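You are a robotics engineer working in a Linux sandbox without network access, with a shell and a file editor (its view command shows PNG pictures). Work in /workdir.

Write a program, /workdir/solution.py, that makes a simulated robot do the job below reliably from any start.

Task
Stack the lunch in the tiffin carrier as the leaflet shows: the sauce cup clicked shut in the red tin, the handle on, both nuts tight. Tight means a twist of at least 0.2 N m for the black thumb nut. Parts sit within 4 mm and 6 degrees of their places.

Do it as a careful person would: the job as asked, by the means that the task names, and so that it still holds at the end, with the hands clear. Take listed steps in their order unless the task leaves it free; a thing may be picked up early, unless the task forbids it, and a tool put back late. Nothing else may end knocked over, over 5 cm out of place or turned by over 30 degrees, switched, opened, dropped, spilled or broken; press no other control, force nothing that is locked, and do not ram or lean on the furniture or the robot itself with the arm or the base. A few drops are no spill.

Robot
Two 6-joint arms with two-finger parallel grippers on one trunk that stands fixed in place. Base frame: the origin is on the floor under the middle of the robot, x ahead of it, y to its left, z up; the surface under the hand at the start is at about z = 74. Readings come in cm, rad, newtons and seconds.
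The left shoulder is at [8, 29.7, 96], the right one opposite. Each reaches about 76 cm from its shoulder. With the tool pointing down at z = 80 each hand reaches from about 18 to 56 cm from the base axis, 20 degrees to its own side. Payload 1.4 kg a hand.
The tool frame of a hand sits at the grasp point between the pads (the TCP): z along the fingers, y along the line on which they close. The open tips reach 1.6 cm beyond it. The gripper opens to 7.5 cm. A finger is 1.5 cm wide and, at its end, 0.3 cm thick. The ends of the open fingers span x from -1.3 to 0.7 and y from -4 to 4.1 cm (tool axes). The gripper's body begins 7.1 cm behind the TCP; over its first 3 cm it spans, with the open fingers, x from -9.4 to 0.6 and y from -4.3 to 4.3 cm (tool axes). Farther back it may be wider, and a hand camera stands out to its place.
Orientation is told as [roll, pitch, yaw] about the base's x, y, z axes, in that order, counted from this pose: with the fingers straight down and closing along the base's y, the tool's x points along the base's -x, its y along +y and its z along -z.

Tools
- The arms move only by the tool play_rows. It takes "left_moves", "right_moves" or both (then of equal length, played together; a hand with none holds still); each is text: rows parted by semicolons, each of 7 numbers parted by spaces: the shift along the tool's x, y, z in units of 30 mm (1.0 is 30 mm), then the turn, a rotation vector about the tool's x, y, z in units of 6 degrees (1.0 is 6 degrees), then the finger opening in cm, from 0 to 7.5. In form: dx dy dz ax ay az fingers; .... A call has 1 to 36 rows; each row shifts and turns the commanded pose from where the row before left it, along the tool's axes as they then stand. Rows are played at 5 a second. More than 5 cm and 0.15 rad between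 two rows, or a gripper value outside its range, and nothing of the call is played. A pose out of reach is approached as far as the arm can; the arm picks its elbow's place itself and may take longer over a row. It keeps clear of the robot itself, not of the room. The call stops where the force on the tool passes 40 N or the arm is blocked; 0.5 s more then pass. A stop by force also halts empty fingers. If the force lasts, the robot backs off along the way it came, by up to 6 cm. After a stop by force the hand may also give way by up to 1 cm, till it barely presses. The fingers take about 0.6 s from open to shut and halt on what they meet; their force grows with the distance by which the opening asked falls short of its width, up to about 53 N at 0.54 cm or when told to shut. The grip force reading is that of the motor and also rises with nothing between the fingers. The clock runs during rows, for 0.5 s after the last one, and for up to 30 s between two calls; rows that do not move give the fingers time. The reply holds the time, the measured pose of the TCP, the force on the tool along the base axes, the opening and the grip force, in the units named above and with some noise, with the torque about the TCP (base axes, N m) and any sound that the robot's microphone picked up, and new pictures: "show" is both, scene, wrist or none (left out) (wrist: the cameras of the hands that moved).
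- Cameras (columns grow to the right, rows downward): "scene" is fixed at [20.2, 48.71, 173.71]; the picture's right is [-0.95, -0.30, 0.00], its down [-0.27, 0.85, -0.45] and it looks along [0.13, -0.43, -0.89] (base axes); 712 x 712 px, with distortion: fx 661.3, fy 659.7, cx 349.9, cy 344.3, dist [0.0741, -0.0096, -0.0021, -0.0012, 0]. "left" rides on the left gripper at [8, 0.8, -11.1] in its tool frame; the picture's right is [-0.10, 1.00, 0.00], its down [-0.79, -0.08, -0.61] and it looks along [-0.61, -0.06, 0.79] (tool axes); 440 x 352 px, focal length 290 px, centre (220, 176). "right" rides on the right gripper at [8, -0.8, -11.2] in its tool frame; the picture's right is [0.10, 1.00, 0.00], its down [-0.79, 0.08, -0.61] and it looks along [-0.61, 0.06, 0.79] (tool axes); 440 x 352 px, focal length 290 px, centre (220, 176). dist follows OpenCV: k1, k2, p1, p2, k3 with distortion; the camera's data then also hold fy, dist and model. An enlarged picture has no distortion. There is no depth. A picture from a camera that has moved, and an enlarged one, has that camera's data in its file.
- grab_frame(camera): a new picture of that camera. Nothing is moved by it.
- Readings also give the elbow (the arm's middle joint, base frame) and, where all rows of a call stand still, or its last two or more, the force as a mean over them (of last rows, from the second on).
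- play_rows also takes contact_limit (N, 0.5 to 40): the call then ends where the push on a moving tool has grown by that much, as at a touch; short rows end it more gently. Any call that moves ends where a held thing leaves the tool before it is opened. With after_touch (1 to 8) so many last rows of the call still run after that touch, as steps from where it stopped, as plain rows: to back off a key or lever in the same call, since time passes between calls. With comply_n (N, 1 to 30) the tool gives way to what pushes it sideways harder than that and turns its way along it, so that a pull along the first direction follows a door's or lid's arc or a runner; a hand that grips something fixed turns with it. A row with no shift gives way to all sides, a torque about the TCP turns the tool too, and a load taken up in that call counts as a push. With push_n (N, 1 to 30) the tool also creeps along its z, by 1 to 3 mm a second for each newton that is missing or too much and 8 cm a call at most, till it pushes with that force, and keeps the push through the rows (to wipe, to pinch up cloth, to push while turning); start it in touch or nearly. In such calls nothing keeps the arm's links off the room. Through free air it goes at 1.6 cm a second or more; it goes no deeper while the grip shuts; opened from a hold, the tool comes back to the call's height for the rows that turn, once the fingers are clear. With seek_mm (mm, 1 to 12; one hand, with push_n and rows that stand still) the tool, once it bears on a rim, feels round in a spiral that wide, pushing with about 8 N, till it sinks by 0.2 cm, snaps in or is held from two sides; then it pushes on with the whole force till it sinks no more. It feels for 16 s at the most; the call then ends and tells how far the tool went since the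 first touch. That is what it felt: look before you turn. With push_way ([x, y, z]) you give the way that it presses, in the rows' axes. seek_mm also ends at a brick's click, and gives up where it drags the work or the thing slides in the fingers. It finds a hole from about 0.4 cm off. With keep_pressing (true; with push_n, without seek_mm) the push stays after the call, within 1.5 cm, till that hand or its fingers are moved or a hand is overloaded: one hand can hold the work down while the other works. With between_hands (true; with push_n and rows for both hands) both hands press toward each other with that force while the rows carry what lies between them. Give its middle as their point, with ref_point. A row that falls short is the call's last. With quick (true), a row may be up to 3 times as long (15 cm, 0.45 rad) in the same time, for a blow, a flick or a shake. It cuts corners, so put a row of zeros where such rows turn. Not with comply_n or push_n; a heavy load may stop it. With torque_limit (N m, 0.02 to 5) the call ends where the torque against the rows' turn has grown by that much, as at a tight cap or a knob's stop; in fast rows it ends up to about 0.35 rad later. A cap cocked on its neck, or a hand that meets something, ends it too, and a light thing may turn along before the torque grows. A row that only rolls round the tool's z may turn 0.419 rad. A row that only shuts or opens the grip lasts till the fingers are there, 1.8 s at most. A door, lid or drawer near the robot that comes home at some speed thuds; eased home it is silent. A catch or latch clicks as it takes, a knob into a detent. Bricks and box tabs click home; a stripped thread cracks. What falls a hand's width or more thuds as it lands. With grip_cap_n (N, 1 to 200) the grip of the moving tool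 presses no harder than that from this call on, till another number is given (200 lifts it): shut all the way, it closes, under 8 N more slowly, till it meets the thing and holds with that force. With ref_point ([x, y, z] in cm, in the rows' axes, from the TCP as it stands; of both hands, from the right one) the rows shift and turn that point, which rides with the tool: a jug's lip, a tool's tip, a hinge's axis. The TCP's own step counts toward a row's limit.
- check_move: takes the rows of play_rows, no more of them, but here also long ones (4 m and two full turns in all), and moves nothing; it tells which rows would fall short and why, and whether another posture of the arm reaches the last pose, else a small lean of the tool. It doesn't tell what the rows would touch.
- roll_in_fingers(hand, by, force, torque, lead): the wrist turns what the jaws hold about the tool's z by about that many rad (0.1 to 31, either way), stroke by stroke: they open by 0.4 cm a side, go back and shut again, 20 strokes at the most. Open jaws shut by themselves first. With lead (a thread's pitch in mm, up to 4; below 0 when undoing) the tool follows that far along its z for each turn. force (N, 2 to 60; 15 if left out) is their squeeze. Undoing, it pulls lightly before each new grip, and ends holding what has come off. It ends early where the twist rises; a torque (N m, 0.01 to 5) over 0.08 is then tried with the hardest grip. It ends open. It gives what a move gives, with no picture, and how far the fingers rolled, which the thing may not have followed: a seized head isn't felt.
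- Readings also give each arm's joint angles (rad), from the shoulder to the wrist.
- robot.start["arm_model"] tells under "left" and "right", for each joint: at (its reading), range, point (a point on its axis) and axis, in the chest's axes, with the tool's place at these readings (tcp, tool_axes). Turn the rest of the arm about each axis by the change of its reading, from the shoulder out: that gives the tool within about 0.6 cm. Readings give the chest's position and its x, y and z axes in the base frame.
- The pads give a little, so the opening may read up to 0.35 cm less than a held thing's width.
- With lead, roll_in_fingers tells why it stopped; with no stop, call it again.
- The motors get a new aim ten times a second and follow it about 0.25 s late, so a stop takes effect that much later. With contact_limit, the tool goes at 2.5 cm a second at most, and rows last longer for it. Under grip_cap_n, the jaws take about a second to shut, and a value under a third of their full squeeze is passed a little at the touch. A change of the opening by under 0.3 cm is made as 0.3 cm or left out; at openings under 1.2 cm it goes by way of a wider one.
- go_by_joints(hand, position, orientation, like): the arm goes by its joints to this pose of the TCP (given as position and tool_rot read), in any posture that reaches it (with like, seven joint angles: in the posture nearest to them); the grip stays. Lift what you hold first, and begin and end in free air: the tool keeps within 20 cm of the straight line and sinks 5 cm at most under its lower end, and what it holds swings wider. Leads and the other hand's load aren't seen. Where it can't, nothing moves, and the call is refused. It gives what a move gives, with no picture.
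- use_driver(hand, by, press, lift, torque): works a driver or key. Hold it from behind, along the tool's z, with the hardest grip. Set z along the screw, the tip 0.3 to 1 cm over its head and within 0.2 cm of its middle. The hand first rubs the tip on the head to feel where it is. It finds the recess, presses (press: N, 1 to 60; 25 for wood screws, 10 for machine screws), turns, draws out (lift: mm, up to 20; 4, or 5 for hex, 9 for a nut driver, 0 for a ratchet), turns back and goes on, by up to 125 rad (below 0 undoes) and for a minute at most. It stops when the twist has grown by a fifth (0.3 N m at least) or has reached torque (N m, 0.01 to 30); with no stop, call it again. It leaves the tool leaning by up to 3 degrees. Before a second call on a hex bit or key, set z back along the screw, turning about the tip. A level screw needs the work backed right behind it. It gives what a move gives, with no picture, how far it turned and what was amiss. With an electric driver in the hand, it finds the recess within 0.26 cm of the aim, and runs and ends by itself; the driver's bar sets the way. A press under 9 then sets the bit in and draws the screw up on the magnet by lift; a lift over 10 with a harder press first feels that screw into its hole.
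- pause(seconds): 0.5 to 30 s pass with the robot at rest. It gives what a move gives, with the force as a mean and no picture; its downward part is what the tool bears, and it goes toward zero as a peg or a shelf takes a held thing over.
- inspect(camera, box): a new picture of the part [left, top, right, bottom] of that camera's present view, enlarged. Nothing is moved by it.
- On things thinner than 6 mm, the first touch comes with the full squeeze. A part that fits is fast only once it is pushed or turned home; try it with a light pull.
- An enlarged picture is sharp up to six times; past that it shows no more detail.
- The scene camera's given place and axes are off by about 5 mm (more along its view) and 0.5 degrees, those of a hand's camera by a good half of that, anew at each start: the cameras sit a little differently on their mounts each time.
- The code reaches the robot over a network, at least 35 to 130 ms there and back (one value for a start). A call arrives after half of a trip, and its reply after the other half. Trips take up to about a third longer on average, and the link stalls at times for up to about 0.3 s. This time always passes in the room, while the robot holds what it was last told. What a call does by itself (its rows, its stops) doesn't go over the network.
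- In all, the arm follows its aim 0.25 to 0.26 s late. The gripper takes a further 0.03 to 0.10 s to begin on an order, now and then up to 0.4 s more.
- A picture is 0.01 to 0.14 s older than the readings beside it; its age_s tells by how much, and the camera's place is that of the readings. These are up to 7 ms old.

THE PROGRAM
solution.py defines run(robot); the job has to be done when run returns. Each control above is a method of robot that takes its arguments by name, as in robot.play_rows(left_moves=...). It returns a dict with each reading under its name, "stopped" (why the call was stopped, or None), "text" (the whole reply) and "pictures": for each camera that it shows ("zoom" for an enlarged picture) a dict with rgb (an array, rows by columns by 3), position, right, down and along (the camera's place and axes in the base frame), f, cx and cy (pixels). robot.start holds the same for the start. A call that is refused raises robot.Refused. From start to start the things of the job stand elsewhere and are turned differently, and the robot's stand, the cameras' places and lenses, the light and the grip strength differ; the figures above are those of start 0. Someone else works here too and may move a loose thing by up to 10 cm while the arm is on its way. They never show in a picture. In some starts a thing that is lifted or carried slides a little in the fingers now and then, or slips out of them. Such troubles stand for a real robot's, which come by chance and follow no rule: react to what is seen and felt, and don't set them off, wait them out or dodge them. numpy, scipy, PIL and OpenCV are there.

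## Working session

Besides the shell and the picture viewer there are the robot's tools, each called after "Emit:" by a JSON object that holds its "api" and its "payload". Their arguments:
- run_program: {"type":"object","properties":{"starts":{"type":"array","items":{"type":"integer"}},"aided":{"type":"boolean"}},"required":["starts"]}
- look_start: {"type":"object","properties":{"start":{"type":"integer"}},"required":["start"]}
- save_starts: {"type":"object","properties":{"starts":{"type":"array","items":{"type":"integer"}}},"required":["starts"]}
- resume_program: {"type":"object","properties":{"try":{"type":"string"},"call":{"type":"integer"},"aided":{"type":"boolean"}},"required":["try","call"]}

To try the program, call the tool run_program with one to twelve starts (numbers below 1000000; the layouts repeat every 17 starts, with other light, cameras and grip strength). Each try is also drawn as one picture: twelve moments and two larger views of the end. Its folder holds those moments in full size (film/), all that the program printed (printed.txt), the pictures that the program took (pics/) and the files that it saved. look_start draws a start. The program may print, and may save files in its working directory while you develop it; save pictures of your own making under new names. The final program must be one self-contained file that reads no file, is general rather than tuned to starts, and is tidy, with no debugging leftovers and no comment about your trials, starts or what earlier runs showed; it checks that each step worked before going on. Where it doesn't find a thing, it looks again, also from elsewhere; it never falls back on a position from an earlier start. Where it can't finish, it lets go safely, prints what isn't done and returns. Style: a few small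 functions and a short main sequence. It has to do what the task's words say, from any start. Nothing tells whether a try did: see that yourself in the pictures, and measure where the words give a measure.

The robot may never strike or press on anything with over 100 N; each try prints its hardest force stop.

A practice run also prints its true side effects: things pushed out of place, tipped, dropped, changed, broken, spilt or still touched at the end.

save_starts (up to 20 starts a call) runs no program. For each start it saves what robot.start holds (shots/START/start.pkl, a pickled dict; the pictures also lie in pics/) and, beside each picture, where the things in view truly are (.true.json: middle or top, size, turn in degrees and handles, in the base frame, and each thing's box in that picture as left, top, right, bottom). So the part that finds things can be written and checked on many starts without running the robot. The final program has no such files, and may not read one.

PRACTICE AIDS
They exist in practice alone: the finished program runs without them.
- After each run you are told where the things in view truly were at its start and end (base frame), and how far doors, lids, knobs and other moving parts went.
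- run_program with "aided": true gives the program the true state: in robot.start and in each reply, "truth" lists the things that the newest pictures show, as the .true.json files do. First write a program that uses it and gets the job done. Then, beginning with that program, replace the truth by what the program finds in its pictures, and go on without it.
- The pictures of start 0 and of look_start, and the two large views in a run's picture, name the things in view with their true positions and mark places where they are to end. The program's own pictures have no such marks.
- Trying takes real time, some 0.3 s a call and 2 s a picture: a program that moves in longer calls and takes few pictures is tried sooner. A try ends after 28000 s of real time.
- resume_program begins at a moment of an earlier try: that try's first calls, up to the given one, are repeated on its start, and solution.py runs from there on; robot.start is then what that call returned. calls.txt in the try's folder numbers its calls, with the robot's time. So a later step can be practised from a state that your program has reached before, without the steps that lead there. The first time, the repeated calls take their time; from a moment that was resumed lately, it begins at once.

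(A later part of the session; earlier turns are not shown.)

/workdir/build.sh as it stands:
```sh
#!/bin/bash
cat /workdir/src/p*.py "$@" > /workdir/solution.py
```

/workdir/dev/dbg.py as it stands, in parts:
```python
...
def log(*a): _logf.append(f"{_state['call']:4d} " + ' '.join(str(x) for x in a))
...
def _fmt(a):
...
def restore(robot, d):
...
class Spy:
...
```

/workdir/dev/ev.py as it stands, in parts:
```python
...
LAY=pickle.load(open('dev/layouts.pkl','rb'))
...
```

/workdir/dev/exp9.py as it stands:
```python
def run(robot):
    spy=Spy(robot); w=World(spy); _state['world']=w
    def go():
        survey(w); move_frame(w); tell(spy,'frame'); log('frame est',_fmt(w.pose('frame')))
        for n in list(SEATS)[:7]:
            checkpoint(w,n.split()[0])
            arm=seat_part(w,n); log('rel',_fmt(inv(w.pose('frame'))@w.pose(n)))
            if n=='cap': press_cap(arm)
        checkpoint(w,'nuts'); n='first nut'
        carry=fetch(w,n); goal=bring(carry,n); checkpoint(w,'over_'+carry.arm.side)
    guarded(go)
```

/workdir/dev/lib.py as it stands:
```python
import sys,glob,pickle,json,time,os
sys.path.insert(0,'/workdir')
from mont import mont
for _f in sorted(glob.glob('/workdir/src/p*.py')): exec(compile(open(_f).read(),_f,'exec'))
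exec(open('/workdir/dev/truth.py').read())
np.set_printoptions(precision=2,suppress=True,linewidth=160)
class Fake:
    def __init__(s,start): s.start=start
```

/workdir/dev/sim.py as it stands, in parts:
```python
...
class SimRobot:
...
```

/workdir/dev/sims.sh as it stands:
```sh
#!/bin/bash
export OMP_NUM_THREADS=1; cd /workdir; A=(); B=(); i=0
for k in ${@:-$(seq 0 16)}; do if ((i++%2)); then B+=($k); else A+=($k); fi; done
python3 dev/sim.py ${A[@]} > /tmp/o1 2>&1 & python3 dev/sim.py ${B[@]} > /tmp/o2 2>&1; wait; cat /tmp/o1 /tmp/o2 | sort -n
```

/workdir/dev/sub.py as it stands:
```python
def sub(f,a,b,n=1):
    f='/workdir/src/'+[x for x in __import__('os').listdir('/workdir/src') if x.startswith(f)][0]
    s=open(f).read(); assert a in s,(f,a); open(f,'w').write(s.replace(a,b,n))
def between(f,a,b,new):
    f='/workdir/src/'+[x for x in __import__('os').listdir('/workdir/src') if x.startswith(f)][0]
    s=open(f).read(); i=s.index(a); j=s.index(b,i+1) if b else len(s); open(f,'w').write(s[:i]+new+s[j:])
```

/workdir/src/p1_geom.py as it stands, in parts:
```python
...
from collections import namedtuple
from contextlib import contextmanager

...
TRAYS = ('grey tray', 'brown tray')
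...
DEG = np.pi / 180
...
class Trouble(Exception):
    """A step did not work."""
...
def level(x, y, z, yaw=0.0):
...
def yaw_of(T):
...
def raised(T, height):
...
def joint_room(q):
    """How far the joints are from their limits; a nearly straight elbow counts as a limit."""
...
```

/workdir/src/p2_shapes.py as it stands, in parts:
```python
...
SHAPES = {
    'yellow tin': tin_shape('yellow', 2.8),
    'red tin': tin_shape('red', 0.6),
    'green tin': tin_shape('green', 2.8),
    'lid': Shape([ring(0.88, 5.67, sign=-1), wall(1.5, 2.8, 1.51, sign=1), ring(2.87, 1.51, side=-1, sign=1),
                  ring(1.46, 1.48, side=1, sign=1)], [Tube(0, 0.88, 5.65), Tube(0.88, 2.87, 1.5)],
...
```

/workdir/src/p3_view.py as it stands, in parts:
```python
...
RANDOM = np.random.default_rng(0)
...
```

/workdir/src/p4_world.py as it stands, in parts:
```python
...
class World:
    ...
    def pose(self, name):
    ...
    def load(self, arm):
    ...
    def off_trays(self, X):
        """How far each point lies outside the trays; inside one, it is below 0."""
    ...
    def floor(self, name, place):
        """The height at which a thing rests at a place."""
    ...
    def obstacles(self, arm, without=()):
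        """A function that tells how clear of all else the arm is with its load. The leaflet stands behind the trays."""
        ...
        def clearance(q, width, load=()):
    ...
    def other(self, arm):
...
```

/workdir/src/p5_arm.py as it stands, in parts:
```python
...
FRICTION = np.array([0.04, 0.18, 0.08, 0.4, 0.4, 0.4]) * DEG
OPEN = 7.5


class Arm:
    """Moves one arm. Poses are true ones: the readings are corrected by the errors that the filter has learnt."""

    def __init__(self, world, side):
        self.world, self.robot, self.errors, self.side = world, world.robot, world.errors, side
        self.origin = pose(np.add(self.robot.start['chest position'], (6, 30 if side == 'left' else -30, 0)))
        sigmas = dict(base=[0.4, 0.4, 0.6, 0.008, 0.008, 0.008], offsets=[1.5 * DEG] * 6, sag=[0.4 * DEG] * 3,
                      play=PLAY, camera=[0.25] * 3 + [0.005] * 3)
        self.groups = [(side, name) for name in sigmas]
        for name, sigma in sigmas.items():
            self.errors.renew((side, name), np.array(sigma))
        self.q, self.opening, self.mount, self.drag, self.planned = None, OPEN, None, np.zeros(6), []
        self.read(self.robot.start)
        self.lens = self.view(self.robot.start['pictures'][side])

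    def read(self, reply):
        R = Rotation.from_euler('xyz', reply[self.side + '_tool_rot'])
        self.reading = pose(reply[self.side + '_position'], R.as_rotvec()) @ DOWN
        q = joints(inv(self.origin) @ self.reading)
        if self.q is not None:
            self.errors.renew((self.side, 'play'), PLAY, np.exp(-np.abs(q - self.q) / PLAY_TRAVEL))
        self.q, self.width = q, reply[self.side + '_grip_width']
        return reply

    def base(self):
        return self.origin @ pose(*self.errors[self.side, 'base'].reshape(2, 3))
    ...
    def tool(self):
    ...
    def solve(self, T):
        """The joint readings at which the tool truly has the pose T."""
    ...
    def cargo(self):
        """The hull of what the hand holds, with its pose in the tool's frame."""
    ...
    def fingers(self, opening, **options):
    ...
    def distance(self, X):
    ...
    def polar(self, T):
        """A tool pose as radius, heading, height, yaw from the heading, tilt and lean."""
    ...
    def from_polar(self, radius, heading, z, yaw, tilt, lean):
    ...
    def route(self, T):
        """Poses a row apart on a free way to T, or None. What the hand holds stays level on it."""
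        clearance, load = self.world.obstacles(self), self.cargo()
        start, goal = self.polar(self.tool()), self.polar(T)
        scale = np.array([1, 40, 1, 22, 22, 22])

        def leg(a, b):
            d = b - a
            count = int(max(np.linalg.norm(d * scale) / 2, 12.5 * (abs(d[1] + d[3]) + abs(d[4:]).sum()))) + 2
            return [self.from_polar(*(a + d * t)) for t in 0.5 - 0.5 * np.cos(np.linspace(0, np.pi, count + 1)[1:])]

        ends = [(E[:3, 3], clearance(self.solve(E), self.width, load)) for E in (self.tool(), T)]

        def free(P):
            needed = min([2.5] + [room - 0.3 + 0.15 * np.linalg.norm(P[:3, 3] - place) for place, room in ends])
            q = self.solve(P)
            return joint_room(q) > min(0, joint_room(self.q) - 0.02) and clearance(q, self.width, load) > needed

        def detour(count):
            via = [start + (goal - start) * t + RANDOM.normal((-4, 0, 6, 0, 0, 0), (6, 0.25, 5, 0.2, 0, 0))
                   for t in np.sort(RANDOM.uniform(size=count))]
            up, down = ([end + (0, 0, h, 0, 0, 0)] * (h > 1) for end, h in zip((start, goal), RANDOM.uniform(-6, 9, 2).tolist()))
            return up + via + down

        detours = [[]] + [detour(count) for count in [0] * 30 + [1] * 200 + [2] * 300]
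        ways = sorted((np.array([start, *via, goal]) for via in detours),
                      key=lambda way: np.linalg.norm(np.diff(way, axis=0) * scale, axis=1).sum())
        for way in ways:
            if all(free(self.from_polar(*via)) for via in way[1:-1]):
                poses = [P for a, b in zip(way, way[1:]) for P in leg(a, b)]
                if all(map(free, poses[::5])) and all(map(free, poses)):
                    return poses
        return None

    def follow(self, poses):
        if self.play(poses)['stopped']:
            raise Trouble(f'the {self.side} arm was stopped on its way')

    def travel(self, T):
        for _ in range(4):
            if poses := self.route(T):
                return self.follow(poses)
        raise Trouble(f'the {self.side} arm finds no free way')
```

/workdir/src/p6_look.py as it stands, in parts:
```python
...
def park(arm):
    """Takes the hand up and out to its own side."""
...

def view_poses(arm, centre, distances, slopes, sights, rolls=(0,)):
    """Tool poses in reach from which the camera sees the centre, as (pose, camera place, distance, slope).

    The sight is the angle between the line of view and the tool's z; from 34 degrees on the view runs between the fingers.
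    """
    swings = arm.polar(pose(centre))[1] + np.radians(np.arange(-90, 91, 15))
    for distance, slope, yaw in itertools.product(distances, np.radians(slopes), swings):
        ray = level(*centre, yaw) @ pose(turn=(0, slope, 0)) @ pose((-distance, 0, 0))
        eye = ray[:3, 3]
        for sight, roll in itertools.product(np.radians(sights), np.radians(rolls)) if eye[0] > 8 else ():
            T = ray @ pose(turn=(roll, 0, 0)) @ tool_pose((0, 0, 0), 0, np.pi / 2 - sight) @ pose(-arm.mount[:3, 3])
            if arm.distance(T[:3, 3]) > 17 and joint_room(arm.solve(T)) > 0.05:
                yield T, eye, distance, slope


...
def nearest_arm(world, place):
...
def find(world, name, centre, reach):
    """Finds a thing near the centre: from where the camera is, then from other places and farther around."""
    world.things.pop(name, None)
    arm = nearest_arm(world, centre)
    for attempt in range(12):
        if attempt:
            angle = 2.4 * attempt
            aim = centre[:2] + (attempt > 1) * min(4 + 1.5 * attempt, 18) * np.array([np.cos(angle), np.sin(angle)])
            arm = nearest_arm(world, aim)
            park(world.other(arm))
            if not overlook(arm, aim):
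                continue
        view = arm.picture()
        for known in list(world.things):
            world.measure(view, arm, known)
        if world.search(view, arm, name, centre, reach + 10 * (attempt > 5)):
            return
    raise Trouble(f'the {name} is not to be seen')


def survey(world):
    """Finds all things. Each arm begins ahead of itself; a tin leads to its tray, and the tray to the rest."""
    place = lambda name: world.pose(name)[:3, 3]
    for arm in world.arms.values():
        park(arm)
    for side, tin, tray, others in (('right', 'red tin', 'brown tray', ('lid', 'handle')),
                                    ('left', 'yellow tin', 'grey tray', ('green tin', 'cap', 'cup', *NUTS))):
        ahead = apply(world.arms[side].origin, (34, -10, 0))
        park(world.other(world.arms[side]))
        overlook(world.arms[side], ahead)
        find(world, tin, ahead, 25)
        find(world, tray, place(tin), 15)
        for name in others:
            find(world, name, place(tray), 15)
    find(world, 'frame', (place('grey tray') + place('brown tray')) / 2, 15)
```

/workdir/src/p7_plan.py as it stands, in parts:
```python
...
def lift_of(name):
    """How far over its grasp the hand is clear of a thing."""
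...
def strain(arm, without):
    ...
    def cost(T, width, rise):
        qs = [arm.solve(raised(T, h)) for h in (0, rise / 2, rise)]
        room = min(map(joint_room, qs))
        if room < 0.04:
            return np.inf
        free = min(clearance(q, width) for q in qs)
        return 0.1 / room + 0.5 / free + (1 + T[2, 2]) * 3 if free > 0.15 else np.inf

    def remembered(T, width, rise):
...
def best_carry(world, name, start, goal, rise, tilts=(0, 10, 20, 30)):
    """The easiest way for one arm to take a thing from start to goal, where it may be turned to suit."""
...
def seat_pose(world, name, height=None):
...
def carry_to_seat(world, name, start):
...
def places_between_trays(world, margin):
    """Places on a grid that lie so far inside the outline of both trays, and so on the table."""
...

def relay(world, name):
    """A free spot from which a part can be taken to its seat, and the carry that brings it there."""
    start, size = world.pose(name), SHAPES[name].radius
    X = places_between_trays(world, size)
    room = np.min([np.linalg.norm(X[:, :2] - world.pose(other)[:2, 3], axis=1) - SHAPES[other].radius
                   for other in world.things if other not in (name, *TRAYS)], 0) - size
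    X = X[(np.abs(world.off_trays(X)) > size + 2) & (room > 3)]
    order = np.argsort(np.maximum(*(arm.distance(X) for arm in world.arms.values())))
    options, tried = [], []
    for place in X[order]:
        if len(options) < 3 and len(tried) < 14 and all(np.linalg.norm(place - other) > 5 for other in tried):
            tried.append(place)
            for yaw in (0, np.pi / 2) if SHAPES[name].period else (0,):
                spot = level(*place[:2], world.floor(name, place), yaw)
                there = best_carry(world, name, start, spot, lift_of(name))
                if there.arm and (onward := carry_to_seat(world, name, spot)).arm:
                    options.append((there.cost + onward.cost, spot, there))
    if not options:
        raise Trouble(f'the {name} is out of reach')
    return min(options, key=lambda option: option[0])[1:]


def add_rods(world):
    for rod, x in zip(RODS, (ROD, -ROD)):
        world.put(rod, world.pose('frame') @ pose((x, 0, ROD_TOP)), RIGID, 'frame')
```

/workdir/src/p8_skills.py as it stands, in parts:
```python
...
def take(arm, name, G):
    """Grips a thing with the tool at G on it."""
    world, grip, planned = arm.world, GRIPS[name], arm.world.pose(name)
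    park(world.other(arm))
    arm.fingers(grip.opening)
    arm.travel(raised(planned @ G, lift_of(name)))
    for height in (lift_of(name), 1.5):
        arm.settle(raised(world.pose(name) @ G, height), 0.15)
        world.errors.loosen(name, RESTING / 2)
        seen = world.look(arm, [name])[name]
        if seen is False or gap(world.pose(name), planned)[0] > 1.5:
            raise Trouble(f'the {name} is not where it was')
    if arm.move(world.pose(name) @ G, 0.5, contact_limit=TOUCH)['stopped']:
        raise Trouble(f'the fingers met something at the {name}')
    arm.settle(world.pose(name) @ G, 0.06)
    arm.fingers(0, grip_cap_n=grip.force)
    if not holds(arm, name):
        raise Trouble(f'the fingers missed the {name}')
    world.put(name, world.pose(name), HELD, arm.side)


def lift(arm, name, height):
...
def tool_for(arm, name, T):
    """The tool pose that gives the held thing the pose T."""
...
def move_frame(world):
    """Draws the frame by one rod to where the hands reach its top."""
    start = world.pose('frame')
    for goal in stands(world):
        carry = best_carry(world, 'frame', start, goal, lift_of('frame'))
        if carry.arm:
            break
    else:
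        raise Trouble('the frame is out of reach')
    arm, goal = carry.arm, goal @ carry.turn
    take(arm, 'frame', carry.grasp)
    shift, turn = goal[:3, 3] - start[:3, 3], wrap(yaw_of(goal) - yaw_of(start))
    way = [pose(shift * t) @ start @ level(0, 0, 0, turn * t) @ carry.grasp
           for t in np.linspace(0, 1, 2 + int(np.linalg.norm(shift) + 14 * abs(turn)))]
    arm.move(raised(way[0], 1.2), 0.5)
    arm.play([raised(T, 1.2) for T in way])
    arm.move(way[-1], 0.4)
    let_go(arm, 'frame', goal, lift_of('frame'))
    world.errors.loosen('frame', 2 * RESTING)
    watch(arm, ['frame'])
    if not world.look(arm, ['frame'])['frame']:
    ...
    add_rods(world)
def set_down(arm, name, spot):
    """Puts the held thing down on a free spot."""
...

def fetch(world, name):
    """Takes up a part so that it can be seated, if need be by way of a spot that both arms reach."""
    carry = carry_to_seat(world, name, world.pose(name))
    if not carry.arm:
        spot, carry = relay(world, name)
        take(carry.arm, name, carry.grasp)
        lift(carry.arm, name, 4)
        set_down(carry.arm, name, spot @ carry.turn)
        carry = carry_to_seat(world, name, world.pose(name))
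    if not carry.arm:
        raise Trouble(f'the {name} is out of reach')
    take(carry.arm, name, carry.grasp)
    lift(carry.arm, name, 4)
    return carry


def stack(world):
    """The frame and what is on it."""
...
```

```bash
cat /tmp/bash_jobs.1000/0841ba89c186/std*
```

```text
real	11m11.611s
user	21m33.930s
sys	0m0.219s
0 the right arm finds no free way yel:w 10 w 6 gre:w 8 w 6 red:w 8 w 5 cup:w 3 3 cap:w 3 2 lid:w 4 3 han:w 5 4 fir:R calls 329 t 81
1 ok yel:w 11 w 6 gre:w 10 w 6 red:w 10 w 6 cup:w 3 2 cap:w 3 2 lid:w 6 4 han:w 7 6 fir:w 6 5 sec:R w 5 4 calls 389 t 70
2 ok yel:w 10 w 5 gre:w 5 4 red:w 8 w 4 cup:w 3 3 cap:w 3 2 lid:w 4 3 han:w 13 w 4 fir:w 13 w 11 w sec:R w 6 5 calls 385 t 71
3 the right arm finds no free way yel:w 10 w 4 gre:w 9 w 3 red:w 7 6 cup:w 3 2 cap:w 3 2 lid:w 4 3 han:w 13 w 5 fir:R calls 327 t 72
4 the green tin could not be lined up yel:w 9 w 4 gre:w w w w w w w w w w w calls 138 t 62
5 the right arm finds no free way yel:w 8 w 4 gre:w 9 w 4 red:w 9 w 4 cup:w 3 2 cap:w 3 2 lid:w 4 3 han:w 6 5 fir:R w 6 5 sec:R w calls 395 t 99
6 the left arm finds no free way yel:w 17 w 4 gre:w 9 w 4 red:w 9 w 4 cup:w 3 2 cap:w 3 2 lid:w 6 3 han:w 7 6 fir:w 6 5 sec:R calls 347 t 87
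7 ok yel:w 14 w 4 gre:w 9 w 5 red:w 6 4 cup:w 4 3 cap:w 3 2 lid:w 4 3 han:w 6 5 fir:w 10 w 7 w sec:R w 6 5 calls 387 t 78
8 the right arm finds no free way yel:w 12 w 5 gre:w 8 w 6 red:w 7 w 5 cup:w 3 3 cap:w 3 2 lid:w 4 3 han:w 5 4 fir:w 6 5 sec:R calls 357 t 80
9 the right arm finds no free way yel:w 12 w 8 w gre:w 10 w 7 w red:w 6 5 cup:w 3 2 cap:w 3 2 lid:w 4 3 han:w 12 w 3 fir:R calls 335 t 77
10 the left arm finds no free way yel:w 8 w 4 gre:w 8 w 4 red:w 9 w 5 cup:w 3 2 cap:w 3 2 lid:w 4 3 han:w 6 5 fir:w 11 w 7 w sec: calls 345 t 80
11 the right arm finds no free way yel:w 9 w 5 gre:R w 9 w 4 red:w 9 w 5 cup:w 3 2 cap:w 3 2 lid:w 4 3 han:w 13 w 4 fir:R w 6 5 sec:R w calls 426 t 94
12 the second nut is out of reach yel:w 11 w 6 gre:w 10 w 6 red:w 10 w 6 cup:w 3 2 cap:w 3 2 lid:w 6 3 han:w 15 w 5 fir:w 6 5 sec:R calls 342 t 68
13 the left arm finds no free way yel:w 10 w 4 gre:w w w w w w 10 w red: calls 137 t 53
14 the right arm finds no free way yel:w 12 w 7 w gre:w 10 w 6 red:w 6 5 cup:w 3 2 cap:w 3 2 lid:w 4 3 han:w 12 w 3 fir:R calls 329 t 71
15 ok yel:w 10 w 7 gre:w 8 w 6 red:w 8 w 5 cup:w 3 3 cap:w 3 2 lid:w 4 3 han:w 5 4 fir:w 6 5 sec:R w 6 4 calls 387 t 84
16 ok yel:w 11 w 6 gre:w 10 w 6 red:w 9 w 5 cup:w 3 2 cap:w 3 2 lid:w 6 4 han:w 7 6 fir:R w 6 5 sec:w 6 4 calls 387 t 71
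```

```bash
cd /workdir && for k in 0 3 5 6 8 9 10 11 12 13 14; do echo "== $k"; grep -v "^ *[0-9]* *\(move\|see\)" /tmp/sim$k.txt | tail -6 | head -5 | cut -c1-150; done; grep -v "^ *[0-9]* *\(move\)" /tmp/sim4.txt | tail -14
```

```text
== 0
 323   lower left first nut (1.000,0.400,0.000) -> True
 323 > let_go left first nut [28.  13.  74.4]/-120 3.700
 326   carry_to_seat first nut [28.  13.  74.4]/-120 -> Carry(2.3 right tilt 0)
 326 > take right first nut [0. 0. 2.]/90
 329 TROUBLE in take: the right arm finds no free way
== 3
 322   lower left first nut (1.000,0.400,0.000) -> True
 322 > let_go left first nut [27.   0.  74.4]/75 3.700
 324   carry_to_seat first nut [27.   0.  74.4]/75 -> Carry(1.5 right tilt 0)
 324 > take right first nut [0. 0. 2.]/90
 327 TROUBLE in take: the right arm finds no free way
== 5
 372 > let_go left second nut [35.   0.  74.4]/90 3.700
 375   carry_to_seat second nut [35.   0.  74.4]/90 -> Carry(1.6 right tilt 0)
 375 > take right second nut [0. 0. 2.]/60
 387 > lift right second nut 4
 391 > post_watcher right second nut
== 6
 334   relay second nut -> ([ 35. -13.  74.]/0,Carry(2.2 left tilt 20))
 334 > take left second nut [-0.06  0.23  2.25]/105
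 345 > lift left second nut 4
 347 > set_down left second nut [ 35. -13.  74.]/45
 347 TROUBLE in set_down: the left arm finds no free way
== 8
 351   lower left second nut (1.000,0.400,0.000) -> True
 351 > let_go left second nut [34.  10.  74.4]/90 3.700
 354   carry_to_seat second nut [34.  10.  74.4]/90 -> Carry(1.8 right tilt 0)
 354 > take right second nut [-0. -0.  2.]/-120
 357 TROUBLE in take: the right arm finds no free way
== 9
 330   lower left first nut (1.000,0.400,0.000) -> True
 330 > let_go left first nut [39.  1. 74.]/90 3.700
 332   carry_to_seat first nut [39.  1. 74.]/90 -> Carry(2.4 right tilt 0)
 332 > take right first nut [-0. -0.  2.]/-135
 335 TROUBLE in take: the right arm finds no free way
== 10
 339 > let_go left first nut [31.19 -5.76 92.9 ]/90 2 frame
 342 > fetch second nut
 342   carry_to_seat second nut [56.5 33.2 74.4]/-70 -> Carry(2.8 left tilt 0)
 342 > take left second nut [-0.  0.  2.]/150
 345 TROUBLE in take: the left arm finds no free way
== 11
 403 > let_go left second nut [39.   3.  74.4]/90 3.700
 406   carry_to_seat second nut [39.   3.  74.4]/90 -> Carry(2.2 right tilt 0)
 406 > take right second nut [0. 0. 2.]/90
 418 > lift right second nut 4
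 422 > post_watcher right second nut
== 12
 339   lower left first nut (-0.300) -> True
 339 > let_go left first nut [35.   7.  92.9]/-120 2 frame
 342 > fetch second nut
 342   carry_to_seat second nut [55.1 40.8 74.4]/-151 -> Carry(inf None tilt 0)
 342 TROUBLE in relay: the second nut is out of reach
== 13
 137 > seat_part red tin
 137 > fetch red tin
 137   carry_to_seat red tin [ 36.3 -49.2  74.4]/-91 -> Carry(0.9 right tilt 10)
 137 > take right red tin [-4.15  3.42  5.03]/-135
 137 TROUBLE in take: the left arm finds no free way
== 14
 324   lower left first nut (1.000,0.400,0.000) -> True
 324 > let_go left first nut [34.  2. 74.]/75 3.700
 326   carry_to_seat first nut [34.  2. 74.]/75 -> Carry(2.3 right tilt 0)
 326 > take right first nut [0. 0. 2.]/90
 329 TROUBLE in take: the right arm finds no free way
 131     see l#60 green tin True hits 1.00 share 0.67 x [0. 0. 0.] [0. 0. 0.]
 131   observe left green tin -> (True,False)
 131 > post_watcher left green tin
 133     see l#62 green tin True hits 1.00 share 0.67 x [0. 0. 0.] [0. 0. 0.]
 133   observe left green tin -> (True,False)
 133   miss green tin [ 33. -10.  91.]/-45 -> (0.000,0.000)
 136     see l#64 green tin True hits 1.00 share 0.67 x [0. 0. 0.] [0. 0. 0.]
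 136   observe left green tin -> (True,False)
 136 > post_watcher left green tin
 138     see l#66 green tin True hits 1.00 share 0.67 x [0. 0. 0.] [0. 0. 0.]
 138   observe left green tin -> (True,False)
 138   miss green tin [ 33. -10.  91.]/-45 -> (0.000,0.000)
 138 TROUBLE in line_up: the green tin could not be lined up
 138 CHECKPOINT sim4
```

```bash
cd /workdir && cat >> dev/dbg.py <<'E'
_route0 = Arm.route
def _route(self, T):
    self.last_goal = T; r = _route0(self, T)
    if not r: log(f'  no route {self.side} {self.polar(self.tool())} -> {self.polar(T)}')
    return r
Arm.route = _route
E
cat > dev/simcp.py <<'E'
__name__='x'
exec(open('/workdir/dev/sim.py').read())
def simcp(k,path=None):
    r=SimRobot(k%17); w=restore(Spy(r),pickle.load(open(path or f'/tmp/cp_sim{k}.pkl','rb'))); r.world=w
    for s,a in w.arms.items(): r.T[s]=a.reading; r.w[s]=a.width
    return w
def why(a,T,n=12):
    w=a.world; cl=w.obstacles(a); load=a.cargo(); s,g=a.polar(a.tool()),a.polar(T); print(a.side,s,'->',g,'other',w.other(a).polar(w.other(a).tool()))
    P=[a.from_polar(*(s+(g-s)*t)) for t in np.linspace(0,1,n)]
    print('  room ',np.array([joint_room(a.solve(p)) for p in P])); print('  clear',np.array([cl(a.solve(p),a.width,load) for p in P])); print('  q',a.q,a.solve(T))
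E
cat > /tmp/d.py <<'E'
exec(open('/workdir/dev/simcp.py').read())
for k,name in ((0,'first nut'),(3,'first nut'),(8,'second nut'),(10,'second nut')):
    w=simcp(k); c=carry_to_seat(w,name,w.pose(name)); print(k,_fmt(w.pose('frame'))); why(c.arm,raised(w.pose(name)@c.grasp,lift_of(name)))
w=simcp(6); a=w.arms['left']; print(6,_fmt(w.pose('frame'))); why(a,tool_for(a,'second nut',level(35,-13,77,45*DEG)))
w=simcp(13); a=w.arms['left']; print(13,_fmt(w.pose('frame'))); why(a,a.from_polar(23, 0.9, 6, 0, 5 * DEG, 0))
E
python3 /tmp/d.py
```

```text
0 [33. -4. 74.]/-60
right [23.   -0.9   6.    0.    0.09  0.  ] -> [ 48.31   1.1  -15.9    1.52   0.    -0.  ] other [23.    0.9   6.    0.    0.09  0.  ]
  room  [0.13 0.2  0.27 0.32 0.37 0.4  0.43 0.45 0.46 0.46 0.46 0.44]
  clear [ 6.    6.    6.    6.    6.    6.    5.84  2.01 -0.67 -0.94  0.37  2.4 ]
  q [-0.9  -0.06  1.71  1.4  -0.   -0.  ] [ 1.19  1.    1.05  1.09 -0.   -1.43]
3 [ 33. -15.  74.]/165
right [23.   -0.9   6.    0.    0.09 -0.  ] -> [ 36.63   0.96 -15.91  -1.22   0.    -0.  ] other [23.    0.9   6.    0.    0.09 -0.  ]
  room  [0.13 0.2  0.27 0.34 0.4  0.46 0.52 0.58 0.63 0.68 0.72 0.77]
  clear [ 6.    6.    6.    6.    6.    6.    3.15 -0.33 -1.67 -1.23 -0.68  2.4 ]
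  q [-0.9  -0.06  1.71  1.4   0.   -0.  ] [0.85 0.61 1.77 0.76 0.   1.11]
8 [34. -4. 74.]/120
right [23.   -0.9   6.    0.    0.09 -0.  ] -> [ 48.83   0.96 -15.91   1.66   0.     0.  ] other [23.    0.9   6.    0.    0.09 -0.  ]
  room  [0.13 0.2  0.27 0.32 0.36 0.4  0.42 0.44 0.46 0.46 0.46 0.45]
  clear [ 6.    6.    6.    6.    6.    6.    6.    2.88  0.46 -0.97 -0.8   2.4 ]
  q [-0.9  -0.06  1.71  1.4   0.   -0.  ] [ 1.05  1.    1.06  1.08 -0.   -1.57]
10 [33.  1. 74.]/-105
left [43.74 -0.96  0.89 -1.92 -0.   -0.  ] -> [ 50.6    0.06 -15.91  -1.81   0.     0.  ] other [23.   -0.9   6.    0.    0.09 -0.  ]
  room  [0.06 0.1  0.15 0.19 0.22 0.26 0.29 0.3  0.31 0.32 0.33 0.34]
  clear [ 0.85 -0.25 -0.49  0.23  0.69  2.84  3.27  6.    4.71  3.02  1.8   1.09]
  q [-1.05  0.63  1.05  1.47 -0.    1.83] [-0.02  1.06  0.95  1.14  0.    1.72]
6 [38.  0. 74.]/90
left [ 51.55   0.14 -15.35   0.12   0.35  -0.  ] -> [ 51.63  -0.98 -16.75   0.46   0.35  -0.  ] other [23.   -0.9   6.    0.    0.09  0.  ]
  room  [0.71 0.71 0.71 0.71 0.71 0.71 0.71 0.71 0.7  0.7  0.7  0.69]
  clear [ 3.    2.87  2.75  2.62  2.48  2.36 -1.25 -1.7  -1.66 -2.17 -2.14  0.75]
  q [ 0.13  0.94  1.15  0.71 -0.04 -0.12] [-0.99  0.97  1.13  0.72 -0.16 -0.44]
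13 [ 33. -10.  74.]/135
left [47.58 -1.09  0.07  0.04  0.35  0.  ] -> [23.    0.9   6.    0.    0.09  0.  ] other [17.35  0.09 10.8   1.92  0.07 -0.79]
  room  [0.41 0.41 0.4  0.39 0.37 0.35 0.32 0.29 0.25 0.22 0.17 0.13]
  clear [1.81 4.21 6.   6.   6.   6.   6.   6.   6.   6.   6.   6.  ]
  q [-1.09  0.68  0.99  1.12 -0.01 -0.04] [ 0.9  -0.06  1.71  1.4   0.    0.  ]
```

View /workdir/start0/pics/000_scene.png

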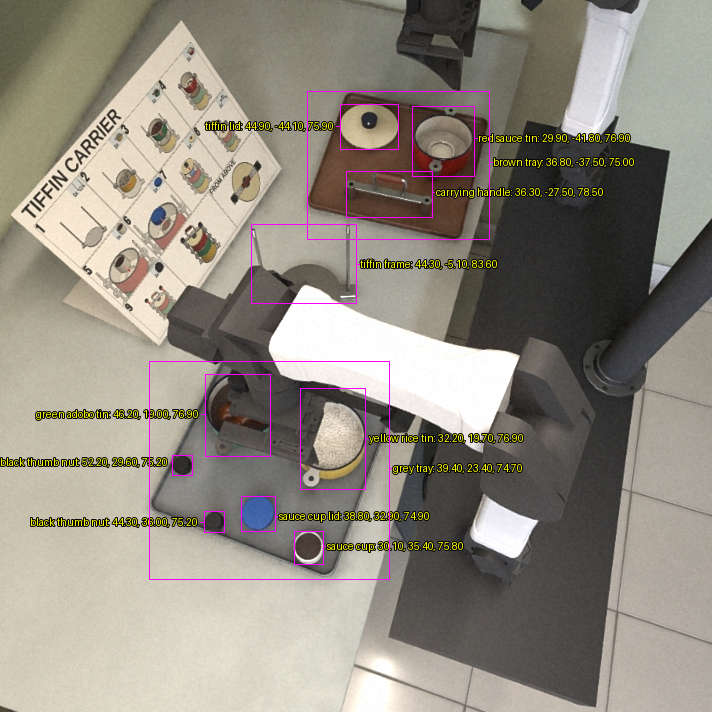

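```bash
cd /workdir && ls runs | tail -20; ls runs/011_start17 runs/011_start17/film | head -50; python3 - <<'E'
exec(open('/workdir/dev/ev.py').read())
for k in range(17): print(k,' '.join(f"{n.split()[0][:3]}({T[0,3]:.0f},{T[1,3]:.0f})" for n,T in LAY[k].items() if n in ('frame','grey tray','brown tray','first nut','second nut')), round(np.degrees(yaw_of(LAY[k]['frame']))))
E
```

```text
008_start39
008_start45
008_start48
008_start49
008_start50
009_start17
009_start26
009_start32
010_start17
010_start32
011_start17
011_start19
011_start23
011_start26
011_start28
011_start32
012_start17
012_start23
012_start26
012_start28
runs/011_start17:
calls.txt
cp_cap.pkl
cp_cup.pkl
cp_green.pkl
cp_handle.pkl
cp_lid.pkl
cp_press.pkl
cp_red.pkl
cp_trouble650.pkl
cp_yellow.pkl
film
film.png
fits.pkl
log.txt
pics
printed.txt
solution.py

runs/011_start17/film:
00_0s.png
01_41s.png
02_78s.png
03_123s.png
04_175s.png
05_245s.png
06_367s.png
07_486s.png
08_622s.png
09_699s.png
10_785s.png
11_899s.png
0 fra(44,-5) fir(44,36) sec(52,30) bro(37,-38) gre(39,23) -159
1 fra(47,0) fir(48,40) sec(53,38) bro(44,-29) gre(44,30) 179
2 fra(48,-17) fir(49,24) sec(55,25) bro(44,-47) gre(45,14) 77
3 fra(37,-19) fir(42,19) sec(46,18) gre(37,10) bro(40,-54) 68
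4 fra(35,-15) fir(42,24) sec(48,24) gre(37,15) bro(42,-49) -49
5 fra(45,-23) fir(51,16) sec(56,16) bro(48,-51) gre(46,7) -85
6 fra(49,-1) fir(52,37) sec(57,37) gre(47,28) bro(49,-34) 66
7 fra(39,-0) fir(41,36) sec(48,38) gre(36,27) bro(39,-31) -93
8 fra(48,-14) fir(49,32) sec(56,29) gre(44,20) bro(43,-43) 120
9 fra(53,-7) fir(52,34) sec(57,33) gre(46,22) bro(51,-39) 6
10 fra(50,-2) fir(52,31) sec(56,33) gre(43,25) bro(42,-36) -41
11 fra(45,-15) fir(57,27) sec(60,22) bro(49,-48) gre(50,14) -60
12 fra(46,-3) fir(48,38) sec(55,41) gre(43,29) bro(47,-35) 39
13 fra(44,-16) fir(47,24) sec(52,25) gre(42,15) bro(43,-45) 114
14 fra(55,-9) fir(53,32) sec(58,32) bro(49,-38) gre(48,23) -42
15 fra(29,-8) fir(39,33) sec(47,34) gre(35,23) bro(32,-38) 115
16 fra(48,-2) fir(47,38) sec(52,38) bro(46,-32) gre(44,28) -103
```

```bash
cd /workdir && cat > /tmp/e.py <<'E'
exec(open('/workdir/dev/sub.py').read())
sub('p5',"""OPEN = 7.5

""",'''OPEN = 7.5
POLAR_SCALE = np.array([1, 40, 1, 22, 22, 22])


def connect(start, goal, low, high, clear):
    """A chain of clear legs from start to goal within the bounds, or None. A tree of ways is grown from each end."""
    length = lambda a, b: np.linalg.norm((a - b) * POLAR_SCALE)
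    trees, chain = ([[start]], [[goal]]), [start, goal] if clear(start, goal) else None
    for turn in range(1500):
        if chain:
            break
        mine, theirs = trees[turn % 2], trees[1 - turn % 2]
        target = RANDOM.uniform(low, high)
        way = min(mine, key=lambda way: length(way[-1], target))
        step = way[-1] + (target - way[-1]) * min(1, RANDOM.uniform(3, 12) / length(way[-1], target))
        if clear(way[-1], step):
            mine.append(way + [step])
            other = min(theirs, key=lambda way: length(way[-1], step))
            if clear(step, other[-1]):
                chain = (mine[-1] + other[::-1])[::-1 if turn % 2 else 1]
    for _ in range(40 if chain else 0):
        i, j = np.sort(RANDOM.uniform(-0.5, len(chain) - 0.5, 2)).round().astype(int)
        between = [(chain[i] + chain[j]) / 4 + np.mean(chain[i:j + 1], 0) / 2] * (j == i + 2 and RANDOM.uniform() < 0.7)
        if j > i + 1 and all(map(clear, [chain[i], *between], [*between, chain[j]])):
            chain[i + 1:j] = between
    return chain

''')
between('p5',"        scale = np.array([1, 40","    def follow(",'''        ends = [(E[:3, 3], clearance(self.solve(E), self.width, load)) for E in (self.tool(), T)]

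        def free(point):
            P = self.from_polar(*point)
            needed = min([2.5] + [room - 0.3 + 0.15 * np.linalg.norm(P[:3, 3] - place) for place, room in ends])
            q = self.solve(P)
            return joint_room(q) > min(0, joint_room(self.q) - 0.02) and clearance(q, self.width, load) > needed

        def leg(a, b):
            d = b - a
            count = int(max(np.linalg.norm(d * POLAR_SCALE) / 2, 12.5 * (abs(d[1] + d[3]) + abs(d[4:]).sum()))) + 2
            return [a + d * t for t in 0.5 - 0.5 * np.cos(np.linspace(0, np.pi, count + 1)[1:])]

        low = np.minimum(start, goal) - (12, 0.3, 0, 0.6, 0, 0)
        high = np.maximum(start, goal) + (4, 0.3, 14, 0.6, 0 if load else 0.5, 0)
        low[0] = max(low[0], 17)
        chain = connect(start, goal, low, high, lambda a, b: all(map(free, leg(a, b)[::-4])) and all(map(free, leg(a, b))))
        return chain and [self.from_polar(*point) for a, b in zip(chain, chain[1:]) for point in leg(a, b)]

''')
between('p5',"    def travel(self, T):",None,'''    def travel(self, T):
        poses = self.route(T) or self.route(T)
        if not poses:
            raise Trouble(f'the {self.side} arm finds no free way')
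        self.follow(poses)


''')
sub('p7',"""        return 0.1 / room + 0.5 / free + (1 + T[2, 2]) * 3 if free > 0.15 else np.inf
""","""        crowding = 0.1 * max(38 - arm.world.other(arm).distance(T[:3, 3]), 0)
        return 0.1 / room + 0.5 / free + (1 + T[2, 2]) * 3 + crowding if free > 0.15 else np.inf
""")
sub('p7',"len(tried) < 14","len(tried) < 40")
E
python3 /tmp/e.py
cat > /tmp/d.py <<'E'
exec(open('/workdir/dev/simcp.py').read())
_c=connect
def connect(*a):
    t=time.time(); c=_c(*a); print('  t %.1f'%(time.time()-t), c and np.array(c)); return c
for k,name in ((0,'first nut'),(3,'first nut'),(8,'second nut'),(10,'second nut')):
    w=simcp(k); c=carry_to_seat(w,name,w.pose(name)); print(k); c.arm.route(raised(w.pose(name)@c.grasp,lift_of(name)))
w=simcp(6); a=w.arms['left']; print(6); a.route(tool_for(a,'second nut',level(35,-13,77,45*DEG)))
w=simcp(13); a=w.arms['left']; print(13); a.route(a.from_polar(23, 0.9, 6, 0, 5 * DEG, 0));  why(a,a.from_polar(23, 0.9, 6, 0, 5 * DEG, 0),60)
w=simcp(12); t=time.time(); print(_fmt(w.pose('frame'))); print(_fmt(relay(w,'second nut')),time.time()-t)
E
python3 /tmp/d.py
```

```text
0Traceback (most recent call last):
  File "/tmp/d.py", line 6, in <module>
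    w=simcp(k); c=carry_to_seat(w,name,w.pose(name)); print(k); c.arm.route(raised(w.pose(name)@c.grasp,lift_of(name)))
                                                                ~~~~~~~~~~~^^^^^^^^^^^^^^^^^^^^^^^^^^^^^^^^^^^^^^^^^^^^
  File "<string>", line 101, in _route
  File "/workdir/src/p5_arm.py", line 182, in route
    chain = connect(start, goal, low, high, lambda a, b: all(map(free, leg(a, b)[::-4])) and all(map(free, leg(a, b))))
  File "/tmp/d.py", line 4, in connect
    t=time.time(); c=_c(*a); print('  t %.1f'%(time.time()-t), c and np.array(c)); return c
                     ~~^^^^
  File "/workdir/src/p5_arm.py", line 29, in connect
    between = [(chain[i] + chain[j]) / 4 + np.mean(chain[i:j + 1], 0) / 2] * (j == i + 2 and RANDOM.uniform() < 0.7)
              ~~~~~~~~~~~~~~~~~~~~~~~~~~~~~~~~~~~~~~~~~~~~~~~~~~~~~~~~~~~~~^~~~~~~~~~~~~~~~~~~~~~~~~~~~~~~~~~~~~~~~~
TypeError: can't multiply sequence by non-int of type 'numpy.bool'
```

```bash
cd /workdir && cat > /tmp/e.py <<'E'
exec(open('/workdir/dev/sub.py').read())
between('p5',"def connect(","class Arm:",'''def shortened(chain, clear):
    """The chain with its corners cut as far as the legs stay clear."""
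    points, short = [p for a, b in zip(chain, chain[1:]) for p in np.linspace(a, b, 3)[1:]], chain[:1]
    while points:
        far = next(i for i in reversed(range(len(points))) if i == 0 or clear(short[-1], points[i]))
        short, points = short + [points[far]], points[far + 1:]
    return short


def connect(start, goal, low, high, clear):
    """A chain of clear legs from start to goal within the bounds, or None. A tree of ways is grown from each end."""
    if clear(start, goal):
        return [start, goal]
    length = lambda a, b: np.linalg.norm((a - b) * POLAR_SCALE)
    trees = [[start]], [[goal]]
    for turn in range(1500):
        mine, theirs, target = trees[turn % 2], trees[1 - turn % 2], RANDOM.uniform(low, high)
        way = min(mine, key=lambda way: length(way[-1], target))
        step = way[-1] + (target - way[-1]) * min(1, RANDOM.uniform(3, 12) / length(way[-1], target))
        if clear(way[-1], step):
            mine.append(way + [step])
            other = min(theirs, key=lambda way: length(way[-1], step))
            if clear(step, other[-1]):
                chain = (mine[-1] + other[::-1])[::-1 if turn % 2 else 1]
                return shortened(shortened(chain[::-1], clear)[::-1], clear)
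    return None


''')
E
python3 /tmp/e.py; python3 /tmp/d.py
```

```text
0
  t 4.1 [[ 23.    -0.9    6.     0.     0.09   0.  ]
 [ 28.57   0.97   5.1    1.09   0.29   0.  ]
 [ 40.87   1.05   1.04   1.11   0.18   0.  ]
 [ 45.62   1.04  -6.69   1.27   0.15   0.  ]
 [ 48.31   1.1  -15.9    1.52   0.    -0.  ]]
3
  t 2.4 [[ 23.    -0.9    6.     0.     0.09  -0.  ]
 [ 26.53   0.52   5.87  -0.57   0.22  -0.  ]
 [ 29.09   0.96   0.78  -0.98   0.29  -0.  ]
 [ 33.86   0.92 -11.04  -0.72   0.12  -0.  ]
 [ 36.63   0.96 -15.91  -1.22   0.    -0.  ]]
8
  t 5.4 [[ 23.    -0.9    6.     0.     0.09  -0.  ]
 [ 23.67   0.83  -2.49   1.6    0.35  -0.  ]
 [ 43.34   1.26  -6.48   1.67   0.03  -0.  ]
 [ 48.74   1.06 -12.73   1.66   0.08  -0.  ]
 [ 48.83   0.96 -15.91   1.66   0.     0.  ]]
10
  t 5.0 [[ 43.74  -0.96   0.89  -1.92  -0.    -0.  ]
 [ 38.51  -1.01   2.17  -1.63   0.24  -0.  ]
 [ 38.55  -0.91   4.79  -1.42   0.34  -0.  ]
 [ 35.95  -0.61   6.22  -1.33   0.34  -0.  ]
 [ 50.6    0.06 -15.91  -1.81   0.     0.  ]]
6
  t 12.8 None
13
  t 4.2 [[47.58 -1.09  0.07  0.04  0.35  0.  ]
 [45.54 -1.12  0.49 -0.04  0.41  0.  ]
 [40.04 -1.01  2.26 -0.02  0.45  0.  ]
 [23.    0.9   6.    0.    0.09  0.  ]]
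left [47.58 -1.09  0.07  0.04  0.35  0.  ] -> [23.    0.9   6.    0.    0.09  0.  ] other [17.35  0.09 10.8   1.92  0.07 -0.79]
  room  [0.41 0.41 0.41 0.41 0.41 0.41 0.41 0.41 0.41 0.41 0.4  0.4  0.4  0.4  0.4  0.39 0.39 0.39 0.38 0.38 0.38 0.37 0.37 0.37 0.36 0.36 0.35 0.35 0.34 0.34 0.33 0.33 0.32 0.32 0.31 0.31 0.3  0.29 0.29
 0.28 0.27 0.27 0.26 0.25 0.25 0.24 0.23 0.23 0.22 0.21 0.2  0.2  0.19 0.18 0.17 0.16 0.15 0.15 0.14 0.13]
  clear [1.81 1.3  3.06 4.78 4.51 4.28 4.09 3.95 3.84 4.82 6.   6.   6.   6.   6.   6.   6.   6.   6.   6.   6.   6.   6.   6.   6.   6.   6.   6.   6.   6.   6.   6.   6.   6.   6.   6.   6.   6.   6.
 6.   6.   6.   6.   6.   6.   6.   6.   6.   6.   6.   6.   6.   6.   6.   6.   6.   6.   6.   6.   6.  ]
  q [-1.09  0.68  0.99  1.12 -0.01 -0.04] [ 0.9  -0.06  1.71  1.4   0.    0.  ]
[35.  0. 74.]/90Traceback (most recent call last):
  File "/tmp/d.py", line 9, in <module>
    w=simcp(12); t=time.time(); print(_fmt(w.pose('frame'))); print(_fmt(relay(w,'second nut')),time.time()-t)
                                                                         ~~~~~^^^^^^^^^^^^^^^^
  File "<string>", line 50, in g
  File "/workdir/src/p7_plan.py", line 134, in relay
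    raise Trouble(f'the {name} is out of reach')
x.Trouble: the second nut is out of reach
```

```bash
cd /workdir && cat > /tmp/e.py <<'E'
exec(open('/workdir/dev/sub.py').read())
between('p7',"def relay(","def add_rods(",'''def free_spots(world, name):
    """Poses at which a thing can be put down, well apart from each other, the nearest to both arms first."""
    size, places = SHAPES[name].radius, []
    X = places_between_trays(world, size)
    room = np.min([np.linalg.norm(X[:, :2] - world.pose(other)[:2, 3], axis=1) - SHAPES[other].radius
                   for other in world.things if other not in (name, *TRAYS)], 0) - size
    X = X[(np.abs(world.off_trays(X)) > size + 2) & (room > 3)]
    for place in X[np.argsort(np.maximum(*(arm.distance(X) for arm in world.arms.values())))]:
        if all(np.linalg.norm(place - other) > 4 for other in places):
            places.append(place)
    yaws = (0, np.pi / 2) if SHAPES[name].period else (0,)
    return [level(*place[:2], world.floor(name, place), yaw) for place in places[:30] for yaw in yaws]


def relay(world, name):
    """A free spot from which a part can go to its seat, or at least one nearer to that, and the carry to it."""
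    start, last, options = world.pose(name), nearest_arm(world, seat_pose(world, name)[:3, 3]), []
    for spot in free_spots(world, name):
        there = best_carry(world, name, start, spot, lift_of(name))
        if there.arm:
            onward = carry_to_seat(world, name, spot)
            options.append((there.cost + min(onward.cost, 100 + last.distance(spot[:3, 3])), spot, there, onward))
        if sum(option[0] < 100 for option in options) > 4:
            break
    for _, spot, there, onward in sorted(options, key=lambda option: option[0]):
        visits = [(there.arm, there.turn @ there.grasp)] + [(onward.arm, onward.grasp)] * bool(onward.arm)
        if all(arm.route(raised(spot @ G, lift_of(name))) for arm, G in visits):
            return spot, there
    raise Trouble(f'the {name} is out of reach')


''')
between('p8',"def fetch(","def stack(",'''def fetch(world, name):
    """Takes up a part so that it can be seated, if need be by way of spots that both arms reach."""
    for _ in range(4):
        park_both(world)
        carry = carry_to_seat(world, name, world.pose(name))
        spot, carry = (None, carry) if carry.arm else relay(world, name)
        take(carry.arm, name, carry.grasp)
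        lift(carry.arm, name, 4)
        if spot is None:
            return carry
        set_down(carry.arm, name, spot @ carry.turn)
    raise Trouble(f'the {name} is out of reach')


''')
sub('p8',"    park(world.other(arm))\n    arm.fingers(grip.opening)","    arm.fingers(grip.opening)")
sub('p8',"    start = world.pose('frame')\n    for goal","    park_both(world)\n    start = world.pose('frame')\n    for goal")
sub('p6','''def view_poses(''','''def park_both(world):
    """Parks the arms, first the one that is not hemmed in by the other."""
    left, right = world.arms.values()
    with suppress(Trouble):
        park(left)
    park(right)
    park(left)


def view_poses(''')
sub('p6',"    for arm in world.arms.values():\n        park(arm)\n","    park_both(world)\n")
sub('p1',"import contextmanager","import contextmanager, suppress")
E
python3 /tmp/e.py; (time dev/sims.sh 4 13 6 12 0 3 5 11) 2>&1
```

```text
0 ok yel:w 8 w 4 gre:w 6 5 red:w 7 w 5 cup:w 3 2 cap:w 3 2 lid:w 4 3 han:w 5 5 fir:R w 7 w 5 sec:R w 5 4 calls 428 t 81
3 ok yel:w 7 5 gre:w 9 w 3 red:w 7 w 4 cup:w 3 2 cap:w 3 2 lid:w 4 3 han:w 13 w 5 fir:R w 5 4 sec:R w 6 4 calls 422 t 89
4 ok yel:w 8 w 5 gre:w 7 5 red:w 10 w 4 cup:w 3 2 cap:w 3 2 lid:w 4 3 han:w 6 5 fir:R w 6 5 sec:w 10 w 7 w calls 401 t 80
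5 ok yel:w 8 w 4 gre:w 9 w 4 red:w 9 w 4 cup:w 3 2 cap:w 3 2 lid:w 4 3 han:w 6 5 fir:R w 6 5 sec:R w 4 3 calls 422 t 96
6 the left arm finds no free way yel:w 17 w 4 gre:w 9 w 4 red:w 10 w 4 cup:w 3 2 cap:w 3 2 lid:w 6 3 han:w 7 6 fir:w 6 5 sec:R calls 362 t 106
11 ok yel:w 9 w 5 gre:R w 9 w 4 red:w 9 w 5 cup:w 3 2 cap:w 3 2 lid:w 4 3 han:w 13 w 4 fir:R w 6 5 sec:R w 4 3 calls 450 t 107
12 the second nut is out of reach yel:w 11 w 6 gre:w 10 w 6 red:w 10 w 6 cup:w 3 2 cap:w 3 2 lid:w 6 3 han:w 7 w 4 fir:w 6 5 sec:R calls 360 t 81
13 ok yel:w 8 w 5 gre:w 7 5 red:w 10 w 4 cup:w 3 2 cap:w 3 2 lid:w 4 3 han:w 12 w 3 fir:w 11 w 7 w sec:R w 5 4 calls 404 t 79

real	6m2.467s
user	11m55.458s
sys	0m0.223s
```

```bash
cd /workdir && ./build.sh dev/dbg.py dev/exp9.py && python3 -c "
import ast;ast.parse(open('solution.py').read())"
```

```text
(no output)
```

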